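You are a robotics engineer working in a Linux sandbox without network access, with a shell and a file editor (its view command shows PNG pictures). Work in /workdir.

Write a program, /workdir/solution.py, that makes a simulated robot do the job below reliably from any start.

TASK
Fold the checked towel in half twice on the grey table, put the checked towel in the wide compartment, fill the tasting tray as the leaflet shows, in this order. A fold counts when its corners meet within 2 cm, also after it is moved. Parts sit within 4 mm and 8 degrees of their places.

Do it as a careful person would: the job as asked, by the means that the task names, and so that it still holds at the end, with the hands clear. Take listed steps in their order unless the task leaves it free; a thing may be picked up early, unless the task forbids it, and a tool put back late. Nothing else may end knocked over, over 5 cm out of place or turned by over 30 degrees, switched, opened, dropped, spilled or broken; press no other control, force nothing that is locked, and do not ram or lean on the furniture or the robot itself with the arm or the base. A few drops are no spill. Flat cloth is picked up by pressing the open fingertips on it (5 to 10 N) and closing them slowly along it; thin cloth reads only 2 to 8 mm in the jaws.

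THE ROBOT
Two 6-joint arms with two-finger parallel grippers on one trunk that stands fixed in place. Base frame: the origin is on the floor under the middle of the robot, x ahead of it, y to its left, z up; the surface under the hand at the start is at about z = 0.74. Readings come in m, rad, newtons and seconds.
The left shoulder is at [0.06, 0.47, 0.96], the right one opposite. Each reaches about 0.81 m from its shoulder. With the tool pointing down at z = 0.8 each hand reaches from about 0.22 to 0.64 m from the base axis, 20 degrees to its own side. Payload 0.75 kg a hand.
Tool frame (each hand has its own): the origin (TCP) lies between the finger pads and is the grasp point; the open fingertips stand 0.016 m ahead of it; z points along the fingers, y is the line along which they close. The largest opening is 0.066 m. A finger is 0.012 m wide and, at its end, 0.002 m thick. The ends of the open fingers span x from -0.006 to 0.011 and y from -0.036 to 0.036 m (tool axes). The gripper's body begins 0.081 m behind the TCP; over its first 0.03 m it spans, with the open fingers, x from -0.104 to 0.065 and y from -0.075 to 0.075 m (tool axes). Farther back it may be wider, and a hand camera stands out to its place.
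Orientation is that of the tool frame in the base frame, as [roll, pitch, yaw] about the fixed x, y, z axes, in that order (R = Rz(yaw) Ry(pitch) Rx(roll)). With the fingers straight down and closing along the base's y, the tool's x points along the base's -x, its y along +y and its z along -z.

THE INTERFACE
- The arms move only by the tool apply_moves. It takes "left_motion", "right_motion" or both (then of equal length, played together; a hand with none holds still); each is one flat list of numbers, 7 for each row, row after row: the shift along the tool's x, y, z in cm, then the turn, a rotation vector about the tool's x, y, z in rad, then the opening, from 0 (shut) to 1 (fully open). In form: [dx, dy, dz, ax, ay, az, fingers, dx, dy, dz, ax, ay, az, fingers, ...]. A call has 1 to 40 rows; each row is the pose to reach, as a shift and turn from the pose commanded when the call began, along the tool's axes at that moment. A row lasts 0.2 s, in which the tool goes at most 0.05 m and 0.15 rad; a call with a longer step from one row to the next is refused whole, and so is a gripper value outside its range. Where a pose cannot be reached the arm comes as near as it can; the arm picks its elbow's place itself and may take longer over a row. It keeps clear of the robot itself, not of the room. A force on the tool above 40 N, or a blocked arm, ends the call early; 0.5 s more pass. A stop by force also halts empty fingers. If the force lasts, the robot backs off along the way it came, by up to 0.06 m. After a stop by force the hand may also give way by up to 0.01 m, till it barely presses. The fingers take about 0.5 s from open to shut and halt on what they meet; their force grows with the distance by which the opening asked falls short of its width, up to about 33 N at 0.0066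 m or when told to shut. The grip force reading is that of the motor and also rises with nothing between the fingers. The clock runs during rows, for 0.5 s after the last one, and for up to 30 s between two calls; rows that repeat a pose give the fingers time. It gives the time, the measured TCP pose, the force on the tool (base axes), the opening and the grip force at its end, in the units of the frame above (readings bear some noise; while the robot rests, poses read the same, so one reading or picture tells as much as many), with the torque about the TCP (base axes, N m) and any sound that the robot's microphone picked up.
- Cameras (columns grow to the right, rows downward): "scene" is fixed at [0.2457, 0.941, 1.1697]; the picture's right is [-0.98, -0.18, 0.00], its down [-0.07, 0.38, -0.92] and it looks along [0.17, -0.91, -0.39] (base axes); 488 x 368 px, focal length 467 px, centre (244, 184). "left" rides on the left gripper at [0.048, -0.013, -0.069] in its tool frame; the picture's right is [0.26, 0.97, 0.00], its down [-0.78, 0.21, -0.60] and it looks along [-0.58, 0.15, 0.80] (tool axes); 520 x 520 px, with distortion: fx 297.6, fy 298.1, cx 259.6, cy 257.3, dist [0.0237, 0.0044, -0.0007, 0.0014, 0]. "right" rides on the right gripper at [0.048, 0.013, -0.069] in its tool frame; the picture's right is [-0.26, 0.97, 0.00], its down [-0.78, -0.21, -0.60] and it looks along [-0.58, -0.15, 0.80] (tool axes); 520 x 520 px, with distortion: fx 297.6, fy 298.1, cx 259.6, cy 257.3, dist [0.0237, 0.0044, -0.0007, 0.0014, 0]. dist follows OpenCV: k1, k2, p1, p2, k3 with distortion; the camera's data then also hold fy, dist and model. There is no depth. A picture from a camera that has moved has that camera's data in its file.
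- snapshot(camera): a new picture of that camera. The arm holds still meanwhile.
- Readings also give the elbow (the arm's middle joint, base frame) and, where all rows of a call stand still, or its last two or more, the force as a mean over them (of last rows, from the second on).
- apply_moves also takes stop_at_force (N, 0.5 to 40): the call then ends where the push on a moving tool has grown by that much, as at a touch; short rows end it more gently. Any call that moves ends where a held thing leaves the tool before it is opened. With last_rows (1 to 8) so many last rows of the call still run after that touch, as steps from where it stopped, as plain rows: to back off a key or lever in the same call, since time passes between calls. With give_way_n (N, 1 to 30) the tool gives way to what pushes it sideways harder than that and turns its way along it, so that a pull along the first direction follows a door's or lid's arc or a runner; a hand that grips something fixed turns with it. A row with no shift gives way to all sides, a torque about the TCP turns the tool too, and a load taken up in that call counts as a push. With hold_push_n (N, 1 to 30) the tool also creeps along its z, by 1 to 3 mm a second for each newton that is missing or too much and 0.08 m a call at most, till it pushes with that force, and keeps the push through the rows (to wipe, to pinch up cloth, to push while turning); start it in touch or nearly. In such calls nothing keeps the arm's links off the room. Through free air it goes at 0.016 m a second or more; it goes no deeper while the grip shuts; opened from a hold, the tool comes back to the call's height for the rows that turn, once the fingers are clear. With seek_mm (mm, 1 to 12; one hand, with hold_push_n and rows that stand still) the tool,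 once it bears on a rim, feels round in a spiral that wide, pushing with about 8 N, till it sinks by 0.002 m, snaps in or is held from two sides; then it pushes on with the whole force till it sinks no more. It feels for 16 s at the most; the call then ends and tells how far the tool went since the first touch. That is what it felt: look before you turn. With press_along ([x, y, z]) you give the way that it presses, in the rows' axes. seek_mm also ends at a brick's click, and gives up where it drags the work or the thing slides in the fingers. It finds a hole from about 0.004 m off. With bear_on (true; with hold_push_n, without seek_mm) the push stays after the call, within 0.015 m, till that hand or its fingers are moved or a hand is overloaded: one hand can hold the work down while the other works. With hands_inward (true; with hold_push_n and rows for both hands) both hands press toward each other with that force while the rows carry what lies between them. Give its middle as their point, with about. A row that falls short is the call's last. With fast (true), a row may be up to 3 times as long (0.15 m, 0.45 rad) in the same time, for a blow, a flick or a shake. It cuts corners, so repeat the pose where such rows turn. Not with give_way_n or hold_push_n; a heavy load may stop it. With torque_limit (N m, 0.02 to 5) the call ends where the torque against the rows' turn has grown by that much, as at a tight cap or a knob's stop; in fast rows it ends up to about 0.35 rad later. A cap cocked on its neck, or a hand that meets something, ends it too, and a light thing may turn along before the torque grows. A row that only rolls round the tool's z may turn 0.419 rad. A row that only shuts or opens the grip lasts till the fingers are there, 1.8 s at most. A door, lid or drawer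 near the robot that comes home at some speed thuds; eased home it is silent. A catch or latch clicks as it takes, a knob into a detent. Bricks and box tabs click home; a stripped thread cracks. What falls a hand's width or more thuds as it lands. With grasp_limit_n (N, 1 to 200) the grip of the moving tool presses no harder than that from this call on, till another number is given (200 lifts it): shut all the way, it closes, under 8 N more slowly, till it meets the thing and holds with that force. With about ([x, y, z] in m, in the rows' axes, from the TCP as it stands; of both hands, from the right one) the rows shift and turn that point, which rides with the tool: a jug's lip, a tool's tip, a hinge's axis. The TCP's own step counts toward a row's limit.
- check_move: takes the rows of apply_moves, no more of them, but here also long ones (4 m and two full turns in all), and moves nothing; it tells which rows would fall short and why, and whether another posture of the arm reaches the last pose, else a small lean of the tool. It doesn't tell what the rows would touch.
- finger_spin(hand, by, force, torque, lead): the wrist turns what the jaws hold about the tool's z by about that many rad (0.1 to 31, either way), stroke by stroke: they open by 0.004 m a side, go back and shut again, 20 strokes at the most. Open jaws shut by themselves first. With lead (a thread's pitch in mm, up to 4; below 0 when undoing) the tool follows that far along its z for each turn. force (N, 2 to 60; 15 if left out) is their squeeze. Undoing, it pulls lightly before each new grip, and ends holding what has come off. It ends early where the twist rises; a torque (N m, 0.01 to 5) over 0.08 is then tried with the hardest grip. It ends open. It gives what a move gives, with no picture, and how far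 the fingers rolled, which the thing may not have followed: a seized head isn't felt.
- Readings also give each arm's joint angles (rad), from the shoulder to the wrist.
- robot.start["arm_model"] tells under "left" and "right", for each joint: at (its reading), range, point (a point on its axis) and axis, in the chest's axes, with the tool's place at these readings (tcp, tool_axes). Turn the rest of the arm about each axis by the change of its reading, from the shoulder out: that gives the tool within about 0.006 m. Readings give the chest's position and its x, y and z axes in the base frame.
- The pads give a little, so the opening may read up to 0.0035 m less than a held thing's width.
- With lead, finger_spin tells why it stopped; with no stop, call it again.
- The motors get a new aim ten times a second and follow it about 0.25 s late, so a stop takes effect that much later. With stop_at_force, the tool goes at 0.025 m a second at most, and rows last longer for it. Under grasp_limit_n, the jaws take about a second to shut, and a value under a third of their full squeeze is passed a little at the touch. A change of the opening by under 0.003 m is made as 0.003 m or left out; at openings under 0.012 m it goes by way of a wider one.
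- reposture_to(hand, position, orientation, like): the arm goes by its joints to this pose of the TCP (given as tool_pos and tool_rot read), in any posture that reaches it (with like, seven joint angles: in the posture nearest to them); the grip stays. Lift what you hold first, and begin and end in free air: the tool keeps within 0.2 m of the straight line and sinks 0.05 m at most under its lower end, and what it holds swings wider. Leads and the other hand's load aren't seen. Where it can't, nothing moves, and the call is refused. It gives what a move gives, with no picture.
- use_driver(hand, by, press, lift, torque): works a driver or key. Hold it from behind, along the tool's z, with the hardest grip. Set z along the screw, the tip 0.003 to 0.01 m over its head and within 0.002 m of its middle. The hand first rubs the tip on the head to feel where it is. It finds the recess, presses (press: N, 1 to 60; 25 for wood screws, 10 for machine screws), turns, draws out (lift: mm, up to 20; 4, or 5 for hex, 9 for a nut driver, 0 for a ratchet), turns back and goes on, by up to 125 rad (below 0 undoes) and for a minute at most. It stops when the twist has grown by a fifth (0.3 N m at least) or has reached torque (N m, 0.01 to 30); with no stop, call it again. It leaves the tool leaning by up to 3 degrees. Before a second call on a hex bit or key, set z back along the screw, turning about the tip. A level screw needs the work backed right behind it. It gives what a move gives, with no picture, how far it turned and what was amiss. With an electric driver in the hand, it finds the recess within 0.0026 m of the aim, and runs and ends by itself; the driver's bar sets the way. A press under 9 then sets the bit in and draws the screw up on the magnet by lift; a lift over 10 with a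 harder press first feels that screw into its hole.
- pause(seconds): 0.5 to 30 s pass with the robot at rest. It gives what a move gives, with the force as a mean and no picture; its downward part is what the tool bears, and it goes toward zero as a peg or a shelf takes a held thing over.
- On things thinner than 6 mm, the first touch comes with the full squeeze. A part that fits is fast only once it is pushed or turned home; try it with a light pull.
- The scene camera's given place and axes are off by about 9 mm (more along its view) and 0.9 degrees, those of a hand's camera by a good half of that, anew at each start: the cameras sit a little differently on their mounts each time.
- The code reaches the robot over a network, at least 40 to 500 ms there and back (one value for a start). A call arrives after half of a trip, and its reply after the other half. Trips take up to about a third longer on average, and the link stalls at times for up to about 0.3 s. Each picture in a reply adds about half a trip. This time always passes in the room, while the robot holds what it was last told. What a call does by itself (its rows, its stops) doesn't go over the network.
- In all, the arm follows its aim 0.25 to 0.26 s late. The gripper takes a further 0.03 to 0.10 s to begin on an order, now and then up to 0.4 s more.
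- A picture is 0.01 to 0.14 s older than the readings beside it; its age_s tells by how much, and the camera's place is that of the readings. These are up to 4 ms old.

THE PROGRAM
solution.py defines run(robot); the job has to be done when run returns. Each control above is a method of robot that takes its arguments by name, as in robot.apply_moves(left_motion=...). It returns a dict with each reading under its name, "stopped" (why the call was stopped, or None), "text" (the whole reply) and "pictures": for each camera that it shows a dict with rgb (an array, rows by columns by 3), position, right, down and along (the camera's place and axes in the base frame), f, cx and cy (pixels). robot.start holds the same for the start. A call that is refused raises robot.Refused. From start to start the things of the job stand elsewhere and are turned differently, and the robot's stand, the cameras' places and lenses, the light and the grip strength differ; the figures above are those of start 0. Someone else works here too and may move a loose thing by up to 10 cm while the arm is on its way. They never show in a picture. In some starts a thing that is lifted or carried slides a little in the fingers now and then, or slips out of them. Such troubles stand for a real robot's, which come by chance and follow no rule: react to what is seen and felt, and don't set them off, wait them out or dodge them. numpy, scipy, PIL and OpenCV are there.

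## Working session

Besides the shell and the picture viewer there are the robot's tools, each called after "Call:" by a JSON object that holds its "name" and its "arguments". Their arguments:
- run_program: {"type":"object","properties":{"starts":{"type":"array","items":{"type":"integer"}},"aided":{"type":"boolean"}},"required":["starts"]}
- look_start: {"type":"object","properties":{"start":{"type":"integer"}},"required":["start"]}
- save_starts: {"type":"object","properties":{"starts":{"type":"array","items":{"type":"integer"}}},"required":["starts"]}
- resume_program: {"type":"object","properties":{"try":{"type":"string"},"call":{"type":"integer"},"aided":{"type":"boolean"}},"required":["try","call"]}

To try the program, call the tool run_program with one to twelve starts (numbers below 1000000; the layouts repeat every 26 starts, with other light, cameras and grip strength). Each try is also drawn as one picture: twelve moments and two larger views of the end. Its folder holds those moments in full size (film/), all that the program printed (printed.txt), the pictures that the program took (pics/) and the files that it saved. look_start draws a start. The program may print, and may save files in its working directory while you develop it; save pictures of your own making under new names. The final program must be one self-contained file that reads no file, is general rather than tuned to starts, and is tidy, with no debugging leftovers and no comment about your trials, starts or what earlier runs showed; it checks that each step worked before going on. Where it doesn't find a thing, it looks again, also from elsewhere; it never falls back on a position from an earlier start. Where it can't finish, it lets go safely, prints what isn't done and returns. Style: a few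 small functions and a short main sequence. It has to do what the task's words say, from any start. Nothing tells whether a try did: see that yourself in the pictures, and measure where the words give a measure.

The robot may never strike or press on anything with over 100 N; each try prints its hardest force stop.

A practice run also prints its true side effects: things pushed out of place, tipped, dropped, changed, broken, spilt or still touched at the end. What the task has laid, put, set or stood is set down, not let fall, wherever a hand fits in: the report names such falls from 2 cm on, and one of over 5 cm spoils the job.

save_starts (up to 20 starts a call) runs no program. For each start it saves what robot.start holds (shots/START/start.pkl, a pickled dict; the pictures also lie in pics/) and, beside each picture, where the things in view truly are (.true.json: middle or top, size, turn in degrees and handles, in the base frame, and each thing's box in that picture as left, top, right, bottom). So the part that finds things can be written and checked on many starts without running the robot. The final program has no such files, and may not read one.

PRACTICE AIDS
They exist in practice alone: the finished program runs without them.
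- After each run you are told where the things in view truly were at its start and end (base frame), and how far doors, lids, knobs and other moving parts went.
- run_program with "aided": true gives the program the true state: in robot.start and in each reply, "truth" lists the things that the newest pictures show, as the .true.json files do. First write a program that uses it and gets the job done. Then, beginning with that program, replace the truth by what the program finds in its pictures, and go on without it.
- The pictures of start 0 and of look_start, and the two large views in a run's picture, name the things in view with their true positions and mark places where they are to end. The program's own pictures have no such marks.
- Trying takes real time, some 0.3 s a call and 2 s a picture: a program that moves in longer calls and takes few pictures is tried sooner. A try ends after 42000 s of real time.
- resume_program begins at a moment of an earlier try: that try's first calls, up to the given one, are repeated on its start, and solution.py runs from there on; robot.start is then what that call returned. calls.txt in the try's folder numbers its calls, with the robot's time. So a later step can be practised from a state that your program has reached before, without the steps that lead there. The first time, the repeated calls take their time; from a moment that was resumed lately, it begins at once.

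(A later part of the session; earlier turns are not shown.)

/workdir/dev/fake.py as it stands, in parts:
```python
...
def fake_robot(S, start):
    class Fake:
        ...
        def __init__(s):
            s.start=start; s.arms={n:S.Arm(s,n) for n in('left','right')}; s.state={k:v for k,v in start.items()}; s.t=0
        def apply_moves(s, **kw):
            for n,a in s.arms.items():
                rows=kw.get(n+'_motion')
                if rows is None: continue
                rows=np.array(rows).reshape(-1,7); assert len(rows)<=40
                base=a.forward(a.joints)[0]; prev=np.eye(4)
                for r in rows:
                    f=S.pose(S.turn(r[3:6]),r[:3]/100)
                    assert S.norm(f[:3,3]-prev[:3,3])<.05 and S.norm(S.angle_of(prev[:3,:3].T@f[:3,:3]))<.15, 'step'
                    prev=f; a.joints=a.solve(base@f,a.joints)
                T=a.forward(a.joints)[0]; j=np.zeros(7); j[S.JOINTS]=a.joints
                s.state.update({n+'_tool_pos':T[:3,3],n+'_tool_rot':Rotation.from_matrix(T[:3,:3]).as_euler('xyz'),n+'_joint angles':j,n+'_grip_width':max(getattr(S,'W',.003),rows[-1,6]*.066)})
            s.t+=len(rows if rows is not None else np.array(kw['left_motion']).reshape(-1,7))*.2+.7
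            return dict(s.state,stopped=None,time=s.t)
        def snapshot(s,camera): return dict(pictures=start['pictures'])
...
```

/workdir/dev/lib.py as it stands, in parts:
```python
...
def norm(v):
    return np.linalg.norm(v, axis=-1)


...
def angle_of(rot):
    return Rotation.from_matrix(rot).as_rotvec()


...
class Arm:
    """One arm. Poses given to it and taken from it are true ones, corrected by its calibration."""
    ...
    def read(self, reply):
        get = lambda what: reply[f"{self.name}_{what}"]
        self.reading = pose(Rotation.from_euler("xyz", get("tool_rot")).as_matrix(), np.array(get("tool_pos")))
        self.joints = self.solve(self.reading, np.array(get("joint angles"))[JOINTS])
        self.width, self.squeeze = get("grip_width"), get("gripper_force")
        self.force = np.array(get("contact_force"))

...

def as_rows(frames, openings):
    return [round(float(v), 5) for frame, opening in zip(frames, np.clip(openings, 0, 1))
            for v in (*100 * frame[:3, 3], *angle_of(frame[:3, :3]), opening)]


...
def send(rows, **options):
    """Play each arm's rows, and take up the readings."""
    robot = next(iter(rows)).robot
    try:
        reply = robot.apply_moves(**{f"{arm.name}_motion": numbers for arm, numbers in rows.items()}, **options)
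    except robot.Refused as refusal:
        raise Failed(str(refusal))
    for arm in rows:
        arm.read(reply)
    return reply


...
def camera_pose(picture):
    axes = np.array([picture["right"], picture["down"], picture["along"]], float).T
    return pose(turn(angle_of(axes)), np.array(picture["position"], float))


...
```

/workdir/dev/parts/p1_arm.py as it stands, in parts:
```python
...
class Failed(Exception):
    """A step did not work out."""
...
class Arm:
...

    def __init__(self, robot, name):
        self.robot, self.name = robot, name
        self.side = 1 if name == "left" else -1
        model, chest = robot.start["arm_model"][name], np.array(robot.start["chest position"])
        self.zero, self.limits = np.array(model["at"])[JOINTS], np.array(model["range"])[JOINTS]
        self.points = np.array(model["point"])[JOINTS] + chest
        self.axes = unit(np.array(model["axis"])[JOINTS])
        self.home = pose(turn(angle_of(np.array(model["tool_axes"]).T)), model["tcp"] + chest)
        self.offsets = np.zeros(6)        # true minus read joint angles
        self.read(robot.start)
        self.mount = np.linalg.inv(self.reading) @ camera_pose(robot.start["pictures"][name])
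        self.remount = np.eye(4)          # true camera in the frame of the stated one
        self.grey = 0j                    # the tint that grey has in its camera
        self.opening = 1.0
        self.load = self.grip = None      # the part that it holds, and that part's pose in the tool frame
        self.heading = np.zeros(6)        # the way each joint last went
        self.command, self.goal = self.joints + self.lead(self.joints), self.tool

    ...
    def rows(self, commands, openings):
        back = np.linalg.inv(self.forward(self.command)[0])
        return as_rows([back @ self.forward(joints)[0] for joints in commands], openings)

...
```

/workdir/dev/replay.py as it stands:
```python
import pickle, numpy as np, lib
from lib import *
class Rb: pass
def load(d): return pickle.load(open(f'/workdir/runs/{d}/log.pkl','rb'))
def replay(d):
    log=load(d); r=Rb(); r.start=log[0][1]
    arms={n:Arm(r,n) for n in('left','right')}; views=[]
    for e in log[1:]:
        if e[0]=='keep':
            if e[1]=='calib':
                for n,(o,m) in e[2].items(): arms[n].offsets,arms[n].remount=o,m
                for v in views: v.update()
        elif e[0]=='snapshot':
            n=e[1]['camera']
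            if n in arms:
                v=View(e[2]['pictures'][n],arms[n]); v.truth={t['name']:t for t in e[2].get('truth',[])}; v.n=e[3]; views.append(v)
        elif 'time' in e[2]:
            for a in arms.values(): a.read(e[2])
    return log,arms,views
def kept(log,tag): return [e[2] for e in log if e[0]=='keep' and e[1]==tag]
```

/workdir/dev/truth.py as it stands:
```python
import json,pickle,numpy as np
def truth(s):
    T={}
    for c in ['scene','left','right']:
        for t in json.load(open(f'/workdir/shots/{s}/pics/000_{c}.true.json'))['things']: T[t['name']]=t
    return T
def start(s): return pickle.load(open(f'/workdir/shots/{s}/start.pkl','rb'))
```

```bash
cd /workdir/dev; cat > stale.py <<'EOF'
from replay import *
import sys
for s in sys.argv[2:]:
    log=load(f'{sys.argv[1]}_start{s}'); r=Rb(); r.start=log[0][1]; arms={n:Arm(r,n) for n in('left','right')}; out=[]
    for e in log[1:]:
        if e[0]=='apply_moves':
            for n,a in arms.items():
                if n+'_motion' in e[1]: a.read(e[2])
        elif e[0]=='snapshot' and e[1]['camera'] in arms:
            a=arms[e[1]['camera']]; p=e[2]['pictures'][a.name]; d=np.linalg.inv(a.reading@a.mount)@camera_pose(p)
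            out.append('%s%.1f/%.2f'%(a.name[0],1000*norm(d[:3,3]),np.degrees(norm(angle_of(d[:3,:3])))))
    print(s,' '.join(out))
print({k:v for k,v in p.items() if k!='rgb'})
EOF
python3 stale.py 024 1 12 16; python3 stale.py 023 2 | cut -c1-900
```

```text
1 l0.5/0.12 r0.9/0.15 l0.7/0.13 r0.4/0.14 l1.0/0.15 r0.6/0.14 l1.7/0.12 r1.7/0.19 l2.3/0.17 r1.3/0.14 l0.7/0.11 r1.1/0.12 l0.9/0.09 r0.8/0.11 l3.1/0.31 l2.7/0.21 l3.1/0.21 r0.5/0.13 l3.8/0.19 r0.7/0.11 r0.5/0.10 r0.5/0.10 l2.3/0.17 r0.5/0.11 r0.5/0.09 l3.8/0.26 r0.4/0.14
12 l0.3/0.14 r0.4/0.07 l0.9/0.09 r0.3/0.08 l0.7/0.06 r0.5/0.09 l1.7/0.05 r1.2/0.08 l1.3/0.04 r0.7/0.02 l0.7/0.07 r0.3/0.08 l0.8/0.08 r0.6/0.10 l2.8/0.31 l2.4/0.09 l2.8/0.11 r0.3/0.06 l3.4/0.17 r0.3/0.04 r0.4/0.04 r0.4/0.07 l2.2/0.49 r0.4/0.07 r0.1/0.07 l2.1/0.20 r0.2/0.10
16 l0.2/0.11 r0.3/0.10 l0.4/0.42 r0.4/0.01 l0.8/0.08 r0.3/0.06 l2.1/0.06 r1.5/0.07 l1.9/0.28 r0.8/0.05 l0.7/0.12 r0.9/0.06 l0.7/0.13 r0.8/0.06 l1.5/0.46 l1.7/0.22 l2.2/0.21 r0.5/0.04 l2.7/0.18 r1.3/0.26 r0.6/0.03 r0.4/0.18 l1.7/0.08 r0.6/0.13 r0.4/0.08 l3.7/0.19 r0.4/0.08
{'position': array([ 0.358 , -0.3866,  0.9792]), 'right': array([0.2395, 0.9709, 0.0094]), 'down': array([ 0.8855, -0.2223,  0.408 ]), 'along': array([ 0.3982, -0.0895, -0.913 ]), 'f': 297.6, 'cx': 259.6, 'cy': 257.3, 'fy': 298.1, 'dist': array([ 0.0237,  0.0044, -0.0007,  0.0014,  0.    ]), 'model': 'radial', 'age_s': 0.103}Traceback (most recent call last):
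  File "/workdir/dev/stale.py", line 4, in <module>
    log=load(f'{sys.argv[1]}_start{s}'); r=Rb(); r.start=log[0][1]; arms={n:Arm(r,n) for n in('left','right')}; out=[]
  File "/workdir/dev/replay.py", line 4, in load
    def load(d): return pickle.load(open(f'/workdir/runs/{d}/log.pkl','rb'))
                                    ~~~~^^^^^^^^^^^^^^^^^^^^^^^^^^^^^^^^^^^
FileNotFoundError: [Errno 2] No such file or directory: '/workdir/runs/023_start2/log.pkl'
```

```bash
cd /workdir/dev; grep -n "stated" parts/p*.py; cat > stale2.py <<'EOF'
from replay import *
import sys
for s in sys.argv[2:]:
    log=load(f'{sys.argv[1]}_start{s}'); r=Rb(); r.start=log[0][1]; arms={n:Arm(r,n) for n in('left','right')}; out=[]; last={}
    for k,e in enumerate(log[1:],1):
        if e[0]=='apply_moves':
            for n,a in arms.items():
                if n+'_motion' in e[1]: last[n]=(a.read(e[2]),a.reading,np.array(e[1][n+'_motion']).reshape(-1,7))[1:]
                a.read(e[2])
        elif e[0]=='snapshot' and e[1]['camera'] in arms:
            a=arms[e[1]['camera']]; p=e[2]['pictures'][a.name]; c=camera_pose(p)@np.linalg.inv(a.mount)
            out.append('%s own %s latest %s age %.2f'%(a.name[0],np.round(1000*(c-last[a.name][0])[:3,3],1),np.round(1000*(c-a.reading)[:3,3],1),p['age_s']))
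    print(s,'\n'.join(out))
EOF
python3 stale2.py 024 1; cat calall.py; ls ../runs | grep 023
```

```text
parts/p1_arm.py:124:        self.remount = np.eye(4)          # true camera in the frame of the stated one
parts/p2_view.py:18:        self.stated = camera_pose(picture)
1 l own [ 0.2 -0.5  0.1] latest [ 0.2 -0.5  0.1] age 0.08
r own [-0.8 -0.3 -0.3] latest [-0.8 -0.3 -0.3] age 0.10
l own [ 0.5 -0.  -0.5] latest [ 0.5 -0.  -0.5] age 0.07
r own [ 0.3  0.4 -0.1] latest [ 0.3  0.4 -0.1] age 0.07
l own [-0.9 -0.2 -0. ] latest [-0.9 -0.2 -0. ] age 0.09
r own [-0.1  0.1 -0.4] latest [-0.1  0.1 -0.4] age 0.08
l own [-1.3  1.  -0. ] latest [-1.3  1.  -0. ] age 0.07
r own [-0.1 -1.5 -0. ] latest [-0.1 -1.5 -0. ] age 0.09
l own [-2.1  0.2 -0.3] latest [-2.1  0.2 -0.3] age 0.07
r own [-0.3 -0.9 -0.6] latest [-0.3 -0.9 -0.6] age 0.10
l own [-0.6 -0.4 -0.4] latest [-0.6 -0.4 -0.4] age 0.09
r own [-0.6 -0.8  0.2] latest [-0.6 -0.8  0.2] age 0.08
l own [-0.6 -0.5 -0.3] latest [-0.6 -0.5 -0.3] age 0.10
r own [-0.6 -0.3 -0.1] latest [-0.6 -0.3 -0.1] age 0.08
l own [-1.3  2.2 -2.1] latest [-1.6  0.8  0. ] age 0.09
l own [-2.5  1.4 -0. ] latest [-1.5  1.   0.1] age 0.09
l own [-2.8  1.7  0.2] latest [-1.5  1.   0.2] age 0.09
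r own [-0.4  0.3 -0. ] latest [-0.4  0.3 -0. ] age 0.09
l own [-3.3  2.   0.9] latest [-1.7  0.7  0.1] age 0.08
r own [-0.4  0.4 -0.1] latest [-0.4  0.4 -0.1] age 0.07
r own [-0.1  0.   0.5] latest [-0.1  0.   0.5] age 0.08
r own [-0.3  0.4  0.1] latest [-0.3  0.4  0.1] age 0.08
l own [-2.2  1.1 -0. ] latest [-1.9  1.  -0. ] age 0.09
r own [-0.3  0.4  0.1] latest [-0.3  0.4  0.1] age 0.09
r own [-0.1  0.5  0.3] latest [-0.1  0.5  0.3] age 0.08
l own [-2.9  1.9  1.9] latest [-1.5  1.1  0.2] age 0.09
r own [-0.2  0.2  0.2] latest [-0.2  0.2  0.2] age 0.09
from replay import *
import lib,sys,glob,time
ob=lib.best_fit
def bf(r,c,k):
    g,l=ob(r,c,k); P.append(round(float(np.percentile(abs(l),90)),1)); return g,l
lib.best_fit=bf
for d in sorted(glob.glob('../runs/020_*')+glob.glob('../runs/019_*')):
    d=d.split('/')[-1]; log,arms,views=replay(d); A=list(arms.values()); views=views[:12]; P=[]
    for a in A: a.offsets=np.zeros(6); a.remount=np.eye(4)
    for v in views: v.update()
    t=time.time()
    for a in A: calibrate_mount([v for v in views if v.arm is a])
    try:
        sq=lib.calibrate_joints(A,sight_squares(views)); [v.update() for v in views]; sheet=map_towel(views,*sq); c=flat(np.array(views[0].truth['checked towel']['own_corners']))
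        print(d,P,np.round(1000*(sheet(np.array([0,.3,.3+.4j,.4j]))-c)),round(time.time()-t,1))
    except Failed as e: print(d,P,e)
023_start10
023_start11
023_start12
023_start13
023_start16
023_start17
023_start19
023_start3
023_start5
023_start6
023_start7
023_start9
```

```bash
cd /workdir/dev
python3 - <<'EOF'
from truth import *
import numpy as np
for s in range(26):
    T=truth(s); t=T.get('tasting tray'); c=np.array(T['checked towel']['own_corners']); tb=T['grey table']
    others=[(round(v['centre'][0],2),round(v['centre'][1],2)) for k,v in T.items() if ('jar' in k or 'pot' in k or 'dipper' in k) and v['centre'][1]<.3]
    print(s,t and np.round(t['centre'][:2],3),np.round(c.mean(0)[:2],3),round(np.degrees(np.arctan2(*(c[1]-c[0])[1::-1]))),sorted(set(others)))
EOF
cat parts/p3_towel.py parts/p9_fill.py | sed -n 1,400p
```

```text
0 [ 0.41  -0.355] [0.383 0.014] 0 [(0.41, 0.29), (0.7, 0.24)]
1 [ 0.41  -0.355] [0.477 0.015] 1 [(0.28, 0.28), (0.45, 0.3), (0.64, 0.27)]
2 [ 0.41  -0.355] [0.417 0.026] -1 [(0.67, 0.23)]
3 [ 0.46  -0.355] [0.485 0.013] 1 [(0.54, 0.27), (0.76, 0.26)]
4 [ 0.41  -0.355] [0.458 0.018] -2 [(0.67, 0.14)]
5 [ 0.46  -0.405] [ 0.511 -0.028] 2 [(0.33, 0.24), (0.46, 0.29), (0.72, 0.2)]
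6 [ 0.51  -0.355] [0.553 0.008] 0 [(0.45, 0.3), (0.72, 0.26)]
7 [ 0.41  -0.355] [0.382 0.015] -2 [(0.58, 0.28), (0.68, 0.29)]
8 [ 0.41  -0.355] [0.377 0.023] 0 [(0.67, 0.26)]
9 [ 0.46  -0.355] [0.489 0.021] 2 [(0.74, 0.24)]
10 [ 0.41  -0.355] [0.448 0.016] -3 [(0.3, 0.29), (0.71, 0.22)]
11 [ 0.41  -0.355] [0.424 0.013] -1 [(0.45, 0.29), (0.71, 0.27)]
12 [ 0.41  -0.355] [0.426 0.012] -2 [(0.66, 0.17), (0.7, 0.29)]
13 None [0.452 0.013] 0 [(0.33, 0.29), (0.64, 0.29)]
14 [ 0.46  -0.355] [0.467 0.026] -1 [(0.4, 0.29), (0.51, 0.29), (0.67, 0.27)]
15 [ 0.41  -0.355] [0.417 0.026] -1 [(0.5, 0.29), (0.7, 0.15)]
16 [ 0.41  -0.355] [0.417 0.026] -1 [(0.34, 0.29), (0.67, 0.17)]
17 [ 0.46  -0.405] [ 0.481 -0.042] 0 [(0.33, 0.27), (0.53, 0.27), (0.68, 0.18), (0.69, 0.26)]
18 [ 0.41  -0.355] [0.442 0.014] -2 [(0.42, 0.28), (0.5, 0.29)]
19 None [0.5   0.017] -2 [(0.38, 0.27), (0.47, 0.29), (0.71, 0.19)]
20 [ 0.41  -0.355] [0.444 0.015] 3 [(0.4, 0.28), (0.57, 0.29)]
21 [ 0.46  -0.355] [0.485 0.011] 0 [(0.39, 0.3), (0.67, 0.15)]
22 [ 0.41  -0.355] [0.446 0.022] 0 [(0.28, 0.29), (0.55, 0.28)]
23 [ 0.41  -0.355] [0.45 0.01] -1 [(0.28, 0.3), (0.51, 0.28), (0.68, 0.17)]
24 [ 0.41  -0.355] [0.393 0.019] 0 [(0.39, 0.3), (0.7, 0.2)]
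25 [ 0.51  -0.355] [0.484 0.012] -2 []


# ---------------------------------------------------------------- the towel

TOWEL = 0.30 + 0.40j      # its length away from the robot and across; places on it are complex numbers as well


def stripes_at(views, sheet, spots, across):
    """How much darker the towel is on these spots of its stripes than `across` from them."""
    contrasts = []
    for view in views:
        clear = view.clear()
        trios = [view.project(np.c_[p.real, p.imag, np.full(len(p), CLOTH)])
                 for p in (sheet(spots + way * across) for way in (0, -1, 1))]
        seen = np.all([inside(clear, pixels) for pixels in trios], 0)
        on, one, other = (view.logs[tuple(np.round(pixels[seen]).astype(int).T[::-1])][:, 0] for pixels in trios)
        contrasts += list(np.minimum(one, other) - on)
    return np.median(contrasts) if contrasts else 0.0


def smooth_map(sources, targets, reach=0.07):
    """A smooth function through the plane that takes the sources to the targets."""
    def mapping(spots):
        out = []
        for spot in np.ravel(spots):
            gaps = sources - spot
            weights = 1 / (1 + (abs(gaps) / reach) ** 3)
            basis = np.c_[np.ones(len(gaps)), gaps.real, gaps.imag] * weights[:, None]
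            out.append(np.linalg.lstsq(basis, targets * weights, rcond=None)[0][0])
        return np.reshape(out, np.shape(spots))
    return mapping


def map_towel(views, keys, places, counts):
    """A function from places on the flat towel (0 is its near right corner) to places on the table."""
    size = np.round(TOWEL / CHECK)
    within = lambda first: ((keys - first).real >= 0) & ((keys - first).real < size.real) & \
                           ((keys - first).imag >= 0) & ((keys - first).imag < size.imag)
    first = max((a + 1j * b for a in set(keys.real) for b in set(keys.imag)), key=lambda f: counts[within(f)].sum())
    good = within(first)
    if len(set(keys[good].real)) < size.real or len(set(keys[good].imag)) < size.imag:
        raise Failed("only a part of the towel is to be seen")
    spots = (keys[good] - first) * CHECK
    sheet, margin = smooth_map(spots, places[good]), 0
    for along, across, length, count in ((1, 1j, TOWEL.real, size.imag), (1j, 1, TOWEL.imag, size.real)):
        row = across * CHECK * np.arange(1, count - 1)
        before, after = (stripes_at(views, sheet, row + along * beyond, across * CHECK / 2)
                         for beyond in (-CHECK / 2, length - CHECK / 2))
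        margin += along * (0.007 if after > before else CHECK - 0.007)
    return smooth_map(spots + margin, places[good])


# ---------------------------------------------------------------- filling the tray

LEAFLET = [POT, DIPPER, LID, *JARS]       # the order of the leaflet's steps
SEATS = {POT: (0, 0), DIPPER: (0, 0.005), LID: (0, 0.053), JARS[0]: (1, 0), JARS[1]: (2, 0), JARS[2]: (3, 0)}
TILTS = [15, 20, 10, 5, 0, 25, 30, 35, 40, 45, 50, 55, 60, 65]


class Scene:
    """Where the tray and the things are, as far as that is known."""

    def __init__(self, tray):
        self.tray, self.things, self.seated = tray, {}, []
        self.last_seen = np.array([0.35, 0.5, TABLE])       # where the part that is being worked on last was

    def seat(self, part):
        """The part's pose when it is in its place: its hole, and its height above that hole's floor."""
        hole, height = SEATS[part]
        return upright(place(self.tray, [HOLES[hole][0], ROW, FLOOR + height]))

    def shows(self, part):
        """The thing by which the part can be taken, if its place is known: itself, or the dipper's stand."""
        return next((thing for thing in ([DIPPER, STAND] if part is DIPPER else [part]) if thing in self.things), None)

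    def shift_tray(self, tray):
        for part in self.seated:
            self.things[part] = upright(place(tray @ np.linalg.inv(self.tray), self.things[part][:3, 3]))
        self.tray = tray

    def places(self, low, high):
        """The places on this stretch of the table, or on the tray, where something may stand."""
        feet = table_grid(low, high, TABLE, 0.005).reshape(-1, 3)
        own = place(np.linalg.inv(self.tray), feet)
        in_hole = np.min([abs(flat(own) - x - 1j * ROW) for x, _ in HOLES], 0) < 0.005
        feet[:, 2] += np.where((own[:, 1] > 0.058) & ~in_hole, BLOCK, FLOOR) * (abs(own[:, :2]).max(1) < 0.146)
        return feet

    def middle(self, part):
        """A free place that both hands reach."""
        others = {other: frame for other, frame in self.things.items() if other is not part}
        spots = [np.array([min(self.tray[0, 3] - 0.05, 0.40) + ahead, -0.01, TABLE]) for ahead in (0, 0.05, -0.05)]
        return max(spots, key=lambda spot: min(room(spot, others), 0.1))


def park(arm, things):
    travel(arm, pose(aim(10, -30 * arm.side), np.array([0.38, 0.27 * arm.side, 0.93])), things, 1.0)


def look_over(arm, scene):
    """Look over the arm's side of the table from several places, and note the things that stand there."""
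    stations = (((-15, 0, 0.31, 0.33), (0, -30, 0.42, 0.42), (-5, -10, 0.52, 0.3)) if arm.side > 0 else
                ((-5, 30, 0.33, -0.08), (-10, 60, 0.42, -0.36), (-15, 0, 0.33, -0.26)))
    x, y, _ = scene.last_seen
    views = []
    for tilt, heading, x, y in [(-20, 0, np.clip(x - 0.06, 0.28, 0.5), y)] * int(y * arm.side > 0) + list(stations):
        travel(arm, arm.nearest(pose(aim(tilt, heading), np.array([x, y, 0.98]))), scene.things, 1.0)
        views.append(arm.look())
    feet = scene.places(*(((0.18, 0.06), (0.88, 0.62)) if arm.side > 0 else ((0.2, -0.56), (0.7, 0.12))))
    for part in scene.seated:
        feet = feet[norm(feet - scene.things[part][:3, 3]) > 0.03]
    wanted = [part for part in (POT, LID, *JARS, STAND) if part not in scene.seated]
    scene.things.update(locate(views, wanted if arm.side > 0 else [p for p in wanted if p not in scene.things], feet))
    trace("looked", arm.name, [(p.name[:5], np.round(1000 * f[:2, 3]).astype(int).tolist()) for p, f in scene.things.items()])


def look_for_tray(arm, scene):
    """Find the tray anew, with the hand turned as it is."""
    views = []
    for aside in (0.1, 0, -0.1):
        travel(arm, arm.nearest(pose(arm.goal[:3, :3], place(scene.tray, [-0.13, ROW + aside, 0.2]))), scene.things)
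        views.append(arm.look())
    scene.shift_tray(find_tray(views, 0.4))


def hand_over(left, right, scene):
    """Pass the dipper from the left hand to the right."""
    travel(left, holding(left, upright(scene.middle(DIPPER) + 0.025 * UP, -90)), scene.things)
    check_grip(left)
    frame, grip = left.tool @ left.grip @ upright(np.zeros(3), 180), hold(DIPPER, 25)
    travel(right, backed(frame @ np.linalg.inv(grip), 0.05), scene.things, opening_for(DIPPER))
    close_on(right, DIPPER, frame, grip, 0.03)
    let_go(left, shifted(left.goal, np.array([0, 0.07, 0.01])))


def sight(arm, scene, base, offset, hidden):
    """Hold the load at this offset from `base`. Gives a picture, and what the load and `hidden` leave free of it."""
    travel(arm, arm.nearest(holding(arm, shifted(base, np.array(offset)))), scene.things)
    view = check_grip(arm)
    return view, free_pixels(view, {**hidden, arm.load: view.tool @ arm.grip})


def into_hole(arm, scene):
    """Stand the pot or a jar in its hole."""
    for offset, reach in (((0, 0.05, 0.035), 0.01), ((0, 0, 0.04), 0.002)):
        view, mask = sight(arm, scene, scene.seat(arm.load), offset, scene.things)
        tray, share = fit_tray(view, scene.tray, reach, mask)
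        trace("sight", view, None, scene.tray, tray, share)
        if share < 0.45:
            look_for_tray(arm, scene)
            raise Failed("the tray is not where it was seen")
        scene.shift_tray(tray)
    enter(arm, shifted(scene.seat(arm.load), (BLOCK - FLOOR) * UP), 0.009)
    settle(arm, scene.seat(arm.load), 0.006)


def into_pot(arm, scene):
    """Stand the dipper in the pot's socket."""
    shares = []
    for offset in ((0, 0.05, 0.085), (0, 0, 0.08)):
        view, mask = sight(arm, scene, scene.things[POT], offset, {})
        pot, share = fit_part(view, POT, scene.things[POT], 0.006, mask=mask)
        trace("sight", view, POT, scene.things[POT], pot, share)
        shares.append(share)
        if share > 0.45:
            scene.things[POT] = upright(pot[:3, 3])
    if max(shares) <= 0.45:
        look_for_tray(arm, scene)
        raise Failed("the pot is not where it was put")
    seat = shifted(scene.things[POT], SEATS[DIPPER][1] * UP)
    hover(arm, shifted(seat, 0.012 * UP))
    settle(arm, seat, 0.009)


def onto_pot(arm, scene):
    """Thread the lid over the dipper and set it on the pot."""
    view, mask = sight(arm, scene, scene.things[DIPPER], (0, 0.05, 0.135), {})
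    dipper, share = fit_part(view, DIPPER, scene.things[DIPPER], 0.003, 0.03, mask=mask)
    trace("sight", view, DIPPER, scene.things[DIPPER], dipper, share)
    if share < 0.45:
        scene.seated.remove(DIPPER)
        scene.last_seen = scene.things.pop(DIPPER)[:3, 3]
        raise Failed("the dipper does not stand upright")
    pot, share = fit_part(view, POT, scene.things[POT], 0.003, mask=mask & ~DIPPER.cover(view, dipper))
    seat = upright((pot if share > 0.45 else scene.things[POT])[:3, 3] + SEATS[LID][1] * UP)
    enter(arm, upright(place(dipper, [0, 0, 0.115])), 0.012)
    hover(arm, shifted(seat, 0.005 * UP))
    settle(arm, seat, 0.0045)


def inspect(arm, part, scene):
    """Look whether the part sits in its place; if it leans there instead, note how."""
    seat = scene.seat(part)
    station = shifted(seat @ np.linalg.inv(hold(part, 20)), 0.07 * UP)
    if distance(arm.goal, station) > 0.04:
        travel(arm, arm.nearest(station), {**scene.things, part: seat}, 1.0)
    view = arm.look()
    frame, share = fit_part(view, part, seat, 0.004, 0.03, 0.004)
    trace("seated", view, part, seat, frame, share)
    if share > 0.5 and np.all(abs(frame - seat)[:3, 3] < ([0.007] * 3 if part is DIPPER else [0.0045, 0.0045, 0.006])):
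        scene.things[part] = seat
        scene.seated.append(part)
        trace("done", part)
        return
    leans = [pose(turn(at_height(0.3 * 1j ** (k / 2), 0)), seat[:3, 3] + 0.004 * UP) for k in range(8)]
    frame, share = max((fit_part(view, part, lean, 0.008, 0.08, 0.004) for lean in [seat, *leans]), key=lambda pair: pair[1])
    trace("leaning", view, part, seat, frame, share)
    if share > 0.5:
        scene.things[part] = frame


def search(arms, part, scene):
    """Look for a part: in its place if it last was near there, then on both sides of the table."""
    if abs(flat(scene.last_seen - scene.seat(part)[:3, 3])) < 0.06:
        inspect(arms[1], part, scene)
    for arm in sorted(arms, key=lambda arm: -arm.side * scene.last_seen[1]):
        if not scene.shows(part):
            look_over(arm, scene)
            park(arm, scene.things)
    if not scene.shows(part):
        raise Failed(f"the {part.name} is not to be found")


def advance(arms, part, scene):
    """Do the next thing that brings the part nearer to its place."""
    (left, right), thing = arms, scene.shows(part)
    if left.load:
        hand_over(left, right, scene) if left.load is DIPPER else set_down(left, scene.middle(left.load), scene.things)
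        park(left, scene.things)
    elif right.load is part:
        {DIPPER: into_pot, LID: onto_pot}.get(part, into_hole)(right, scene)
        let_go(right, shifted(right.tool, 0.07 * UP))
        scene.last_seen = scene.seat(part)[:3, 3]
        inspect(right, part, scene)
        if part not in scene.seated:
            raise Failed(f"the {part.name} does not sit in its place")
    elif right.load:
        set_down(right, scene.middle(right.load), scene.things)
    elif not thing:
        search(arms, part, scene)
    else:
        scene.last_seen = scene.things[thing][:3, 3]
        if scene.last_seen[1] < 0.04 and thing is not STAND:
            take(right, thing, scene.things, [10, 15, 20, 25, 30, 40] if part in JARS else [20, 15, 25, 30, 40])
        else:
            if right.goal[1, 3] > -0.2:
                park(right, scene.things)
            take(left, thing, scene.things, [65, 70, 60] if part is DIPPER else TILTS)


def recover(arms, scene):
    """After a mishap: note a part that was lost, and draw the hands up."""
    for arm in arms:
        if arm.load and arm.width < 0.5 * arm.load.grip[1] - 0.002:
            scene.last_seen, arm.load = arm.tip, None
    for arm in sorted(arms, key=lambda arm: arm.load is not None):
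        if arm.tip[2] < TABLE + 0.17:
            if not arm.load:
                rub({arm: np.linspace(arm.width / JAWS, max(arm.opening, 0.5), 4)[1:]})
            move({arm: arm.nearest(shifted(arm.goal, 0.08 * UP) if arm.load else backed(arm.goal, 0.07))}, step=0.02)


def fill_tray(arms, scene):
    mishaps = 0
    while len(scene.seated) < len(LEAFLET):
        try:
            advance(arms, next(part for part in LEAFLET if part not in scene.seated), scene)
        except Failed as trouble:
            trace("FAIL", str(trouble))
            mishaps += 1
            if mishaps > 8:
                raise
            recover(arms, scene)
```

```bash
cd /workdir/dev/parts; python3 - <<'EOF'
import re
s=open('p1_arm.py').read()
s=s.replace('''    def __init__(self, robot, name):
        self.robot, self.name = robot, name
''','''    def __init__(self, robot, name, both):
        self.robot, self.name, self.both = robot, name, both
''')
s=s.replace('''    """Play each arm's rows, and take up the readings."""
    robot = next(iter(rows)).robot
    try:
        reply = robot.apply_moves(**{f"{arm.name}_motion": numbers for arm, numbers in rows.items()}, **options)
    except robot.Refused as refusal:
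        raise Failed(str(refusal))
    for arm in rows:
        arm.read(reply)
    return reply
''','''    """Play each arm's rows, and take up the readings."""
    arms = next(iter(rows)).both
    try:
        reply = arms[0].robot.apply_moves(**{f"{arm.name}_motion": numbers for arm, numbers in rows.items()}, **options)
    except arms[0].robot.Refused as refusal:
        raise Failed(str(refusal))
    for arm in arms:
        arm.read(reply)
    return {"stopped": reply["stopped"] or ("blocked" if "robot's body" in reply["text"] else None)}
''')
s=s.replace('''def as_rows(frames''','''def both_arms(robot):
    arms = []
    arms += [Arm(robot, name, arms) for name in ("left", "right")]
    return arms


def as_rows(frames''')
open('p1_arm.py','w').write(s)
s=open('p2_view.py').read().replace("        self.stated = camera_pose(picture)\n","")
open('p2_view.py','w').write(s)
EOF
grep -n "reply\[" p*.py | grep -v stopped; grep -n "Arm(" p*.py ../replay.py ../fake.py; sed -i "s/Arm(r,n)/Arm(r,n,[])/" ../replay.py; sed -i "s/S.Arm(s,n)/S.Arm(s,n,[])/; s/return dict(s.state,stopped=None,time=s.t)/return dict(s.state,stopped=None,time=s.t,text='')/" ../fake.py; sed -n 1,110p p8_hands.py
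```

```text
p1_arm.py:132:        get = lambda what: reply[f"{self.name}_{what}"]
../replay.py:7:    arms={n:Arm(r,n) for n in('left','right')}; views=[]
../fake.py:8:            s.start=start; s.arms={n:S.Arm(s,n) for n in('left','right')}; s.state={k:v for k,v in start.items()}; s.t=0


# ---------------------------------------------------------------- handling the parts

HAND = [((-0.025, -0.075, -0.111), (0.025, 0.075, -0.081)), ((-0.104, -0.025, -0.14), (-0.025, 0.025, -0.085)),
        ((0.025, -0.03, -0.1), (0.065, 0.03, -0.063)), ((-0.035, -0.035, -0.25), (0.035, 0.035, -0.111))]
TOES = np.array([[0.0084, 0, 0.0159], [-0.0013, 0, 0.0159]])
BEND = 13                 # degrees by which the wrist stays bent for fine work; a straight one turns wildly
FITS = 0.35               # least share of a part's edges that have to fit


def hand_points(width):
    """Points that fill the hand, in the tool frame: those of its body and those of its fingers."""
    boxes = [np.stack(np.meshgrid(*(np.linspace(a, b, int((b - a) / 0.02) + 2) for a, b in zip(low, high))), -1)
             for low, high in HAND]
    finger = (FINGER_HULL[:, None] + (FINGER_HULL - FINGER_HULL[:, None]) / 2).reshape(-1, 3) + [0, width / 2, 0]
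    return np.vstack([box.reshape(-1, 3) for box in boxes]), np.vstack([finger, finger * [1, -1, 1]])


def room(points, things):
    """How near these points come to any of the standing things."""
    least = 1.0
    for part, frame in things.items():
        own = points.reshape(-1, 3) - frame[:3, 3]
        for radius, _, top in part.cylinders:
            least = min(least, np.maximum(norm(own[:, :2]) - radius, own[:, 2] - top).min())
    return least


def bearing(arm, point):
    """The direction in degrees from the arm's shoulder to a point."""
    return np.angle(flat(point - arm.points[1]), deg=True)


def hold(part, tilt):
    """The part's pose in the frame of a tool that holds it and leans so much."""
    stretched = 0.005 * (tilt > 50 and part in (POT, *JARS))
    tool = pose(aim(tilt), np.zeros(3), TIP - (0.005 if part is LID else 0.011 - stretched) * UP)
    return np.linalg.inv(shifted(tool, (part.grip[0] + stretched - place(tool, TOES)[:, 2].min()) * UP))


def opening_for(part):
    return min(1.0, (part.grip[1] + 0.022) / JAWS)


def backed(tool, by):
    """The pose from which the fingers come in."""
    return shifted(tool, by * unit(UP - 2 * tool[:3, 2]))


def plan_grasp(arm, part, frame, things, tilts):
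    """The part's pose, turned to face the hand, and a grip that touches nothing else; the first tilt is best."""
    body, fingers = hand_points(opening_for(part) * JAWS)
    options = []
    for tilt in tilts:
        for swing in range(-75, 76, 15):
            facing = frame @ upright(np.zeros(3), bearing(arm, frame[:3, 3]) + swing)
            tool = facing @ np.linalg.inv(hold(part, tilt))
            gap = min(room(place(backed(tool, by), np.vstack([body, fingers])), things) for by in (0, 0.025, 0.05))
            gap = min(gap, place(tool, body)[:, 2].min() - TABLE)
            options.append((abs(tilt - tilts[0]) + abs(swing) / 4 + 6000 * max(0.018 - gap, 0), facing, tilt, tool))
    for bend in (BEND, 0):
        for _, facing, tilt, tool in sorted(options, key=lambda option: option[0]):
            if all(arm.reaches(goal, bend) for goal in (tool, backed(tool, 0.06), shifted(tool, 0.045 * UP))):
                return facing, hold(part, tilt)
    raise Failed(f"the {part.name} is out of the {arm.name} hand's reach")


def checked(reply):
    if reply["stopped"]:
        raise Failed(reply["stopped"])


def travel(arm, goal, things, opening=None, within=None):
    """Take the hand and what it holds over the things to a pose."""
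    points = np.vstack(hand_points(JAWS))
    if arm.load:
        rings = [circle([0, 0, z], radius * size)[0] for radius, z, _ in arm.load.cylinders for size in (0.3, 1)]
        points = np.vstack([points, place(arm.grip, np.vstack(rings))])
    best, floor = (-np.inf,), min(max(place(end, points)[:, 2].min() for end in (arm.goal, goal)) - 0.004, TABLE + 0.035)
    for level in max(arm.goal[2, 3], goal[2, 3]) + np.arange(0, 0.17, 0.02):
        raised = [arm.nearest(shifted(end, (level - end[2, 3]) * UP)) for end in (arm.goal, goal)]
        across = arm.swing(*raised, step=0.018)[len(arm.swing(raised[0], step=0.018)) - 1:]
        swept = np.array([place(arm.forward(joints)[0], points) for joints in across])
        gap = min(room(swept, things), swept[..., 2].min() - floor + 0.015)
        best = max(best, (gap, raised), key=lambda pair: pair[0])
        if gap > 0.015:
            break
    path = arm.swing(*best[1], goal) + [goal]
    checked(play({arm: path}, {arm: [arm.opening if opening is None else opening] * len(path)}))
    if within and distance(arm.tool, goal) > within:
        checked(move({arm: goal}, within=within))


def free_pixels(view, things):
    """Mask of the pixels that neither the fingers nor these things hide."""
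    mask = view.clear(3)
    for part, frame in things.items():
        mask &= ~part.cover(view, frame)
    return mask


def close_on(arm, part, frame, grip, lean=0.0):
    """From where the part is in view, go in on it and shut the fingers; `grip` is its pose in the hand to be."""
    for by, reach, within in ((0.02, 0.012, None), (0, 0.003, 0.002)):
        view = arm.look()
        seen, share = fit_part(view, part, frame, reach, lean, 0.004 if lean else 0.0015)
        trace("close", view, part, frame, seen, share)
        if share < FITS:
            raise Failed(f"the {part.name} is not where it was seen")
```

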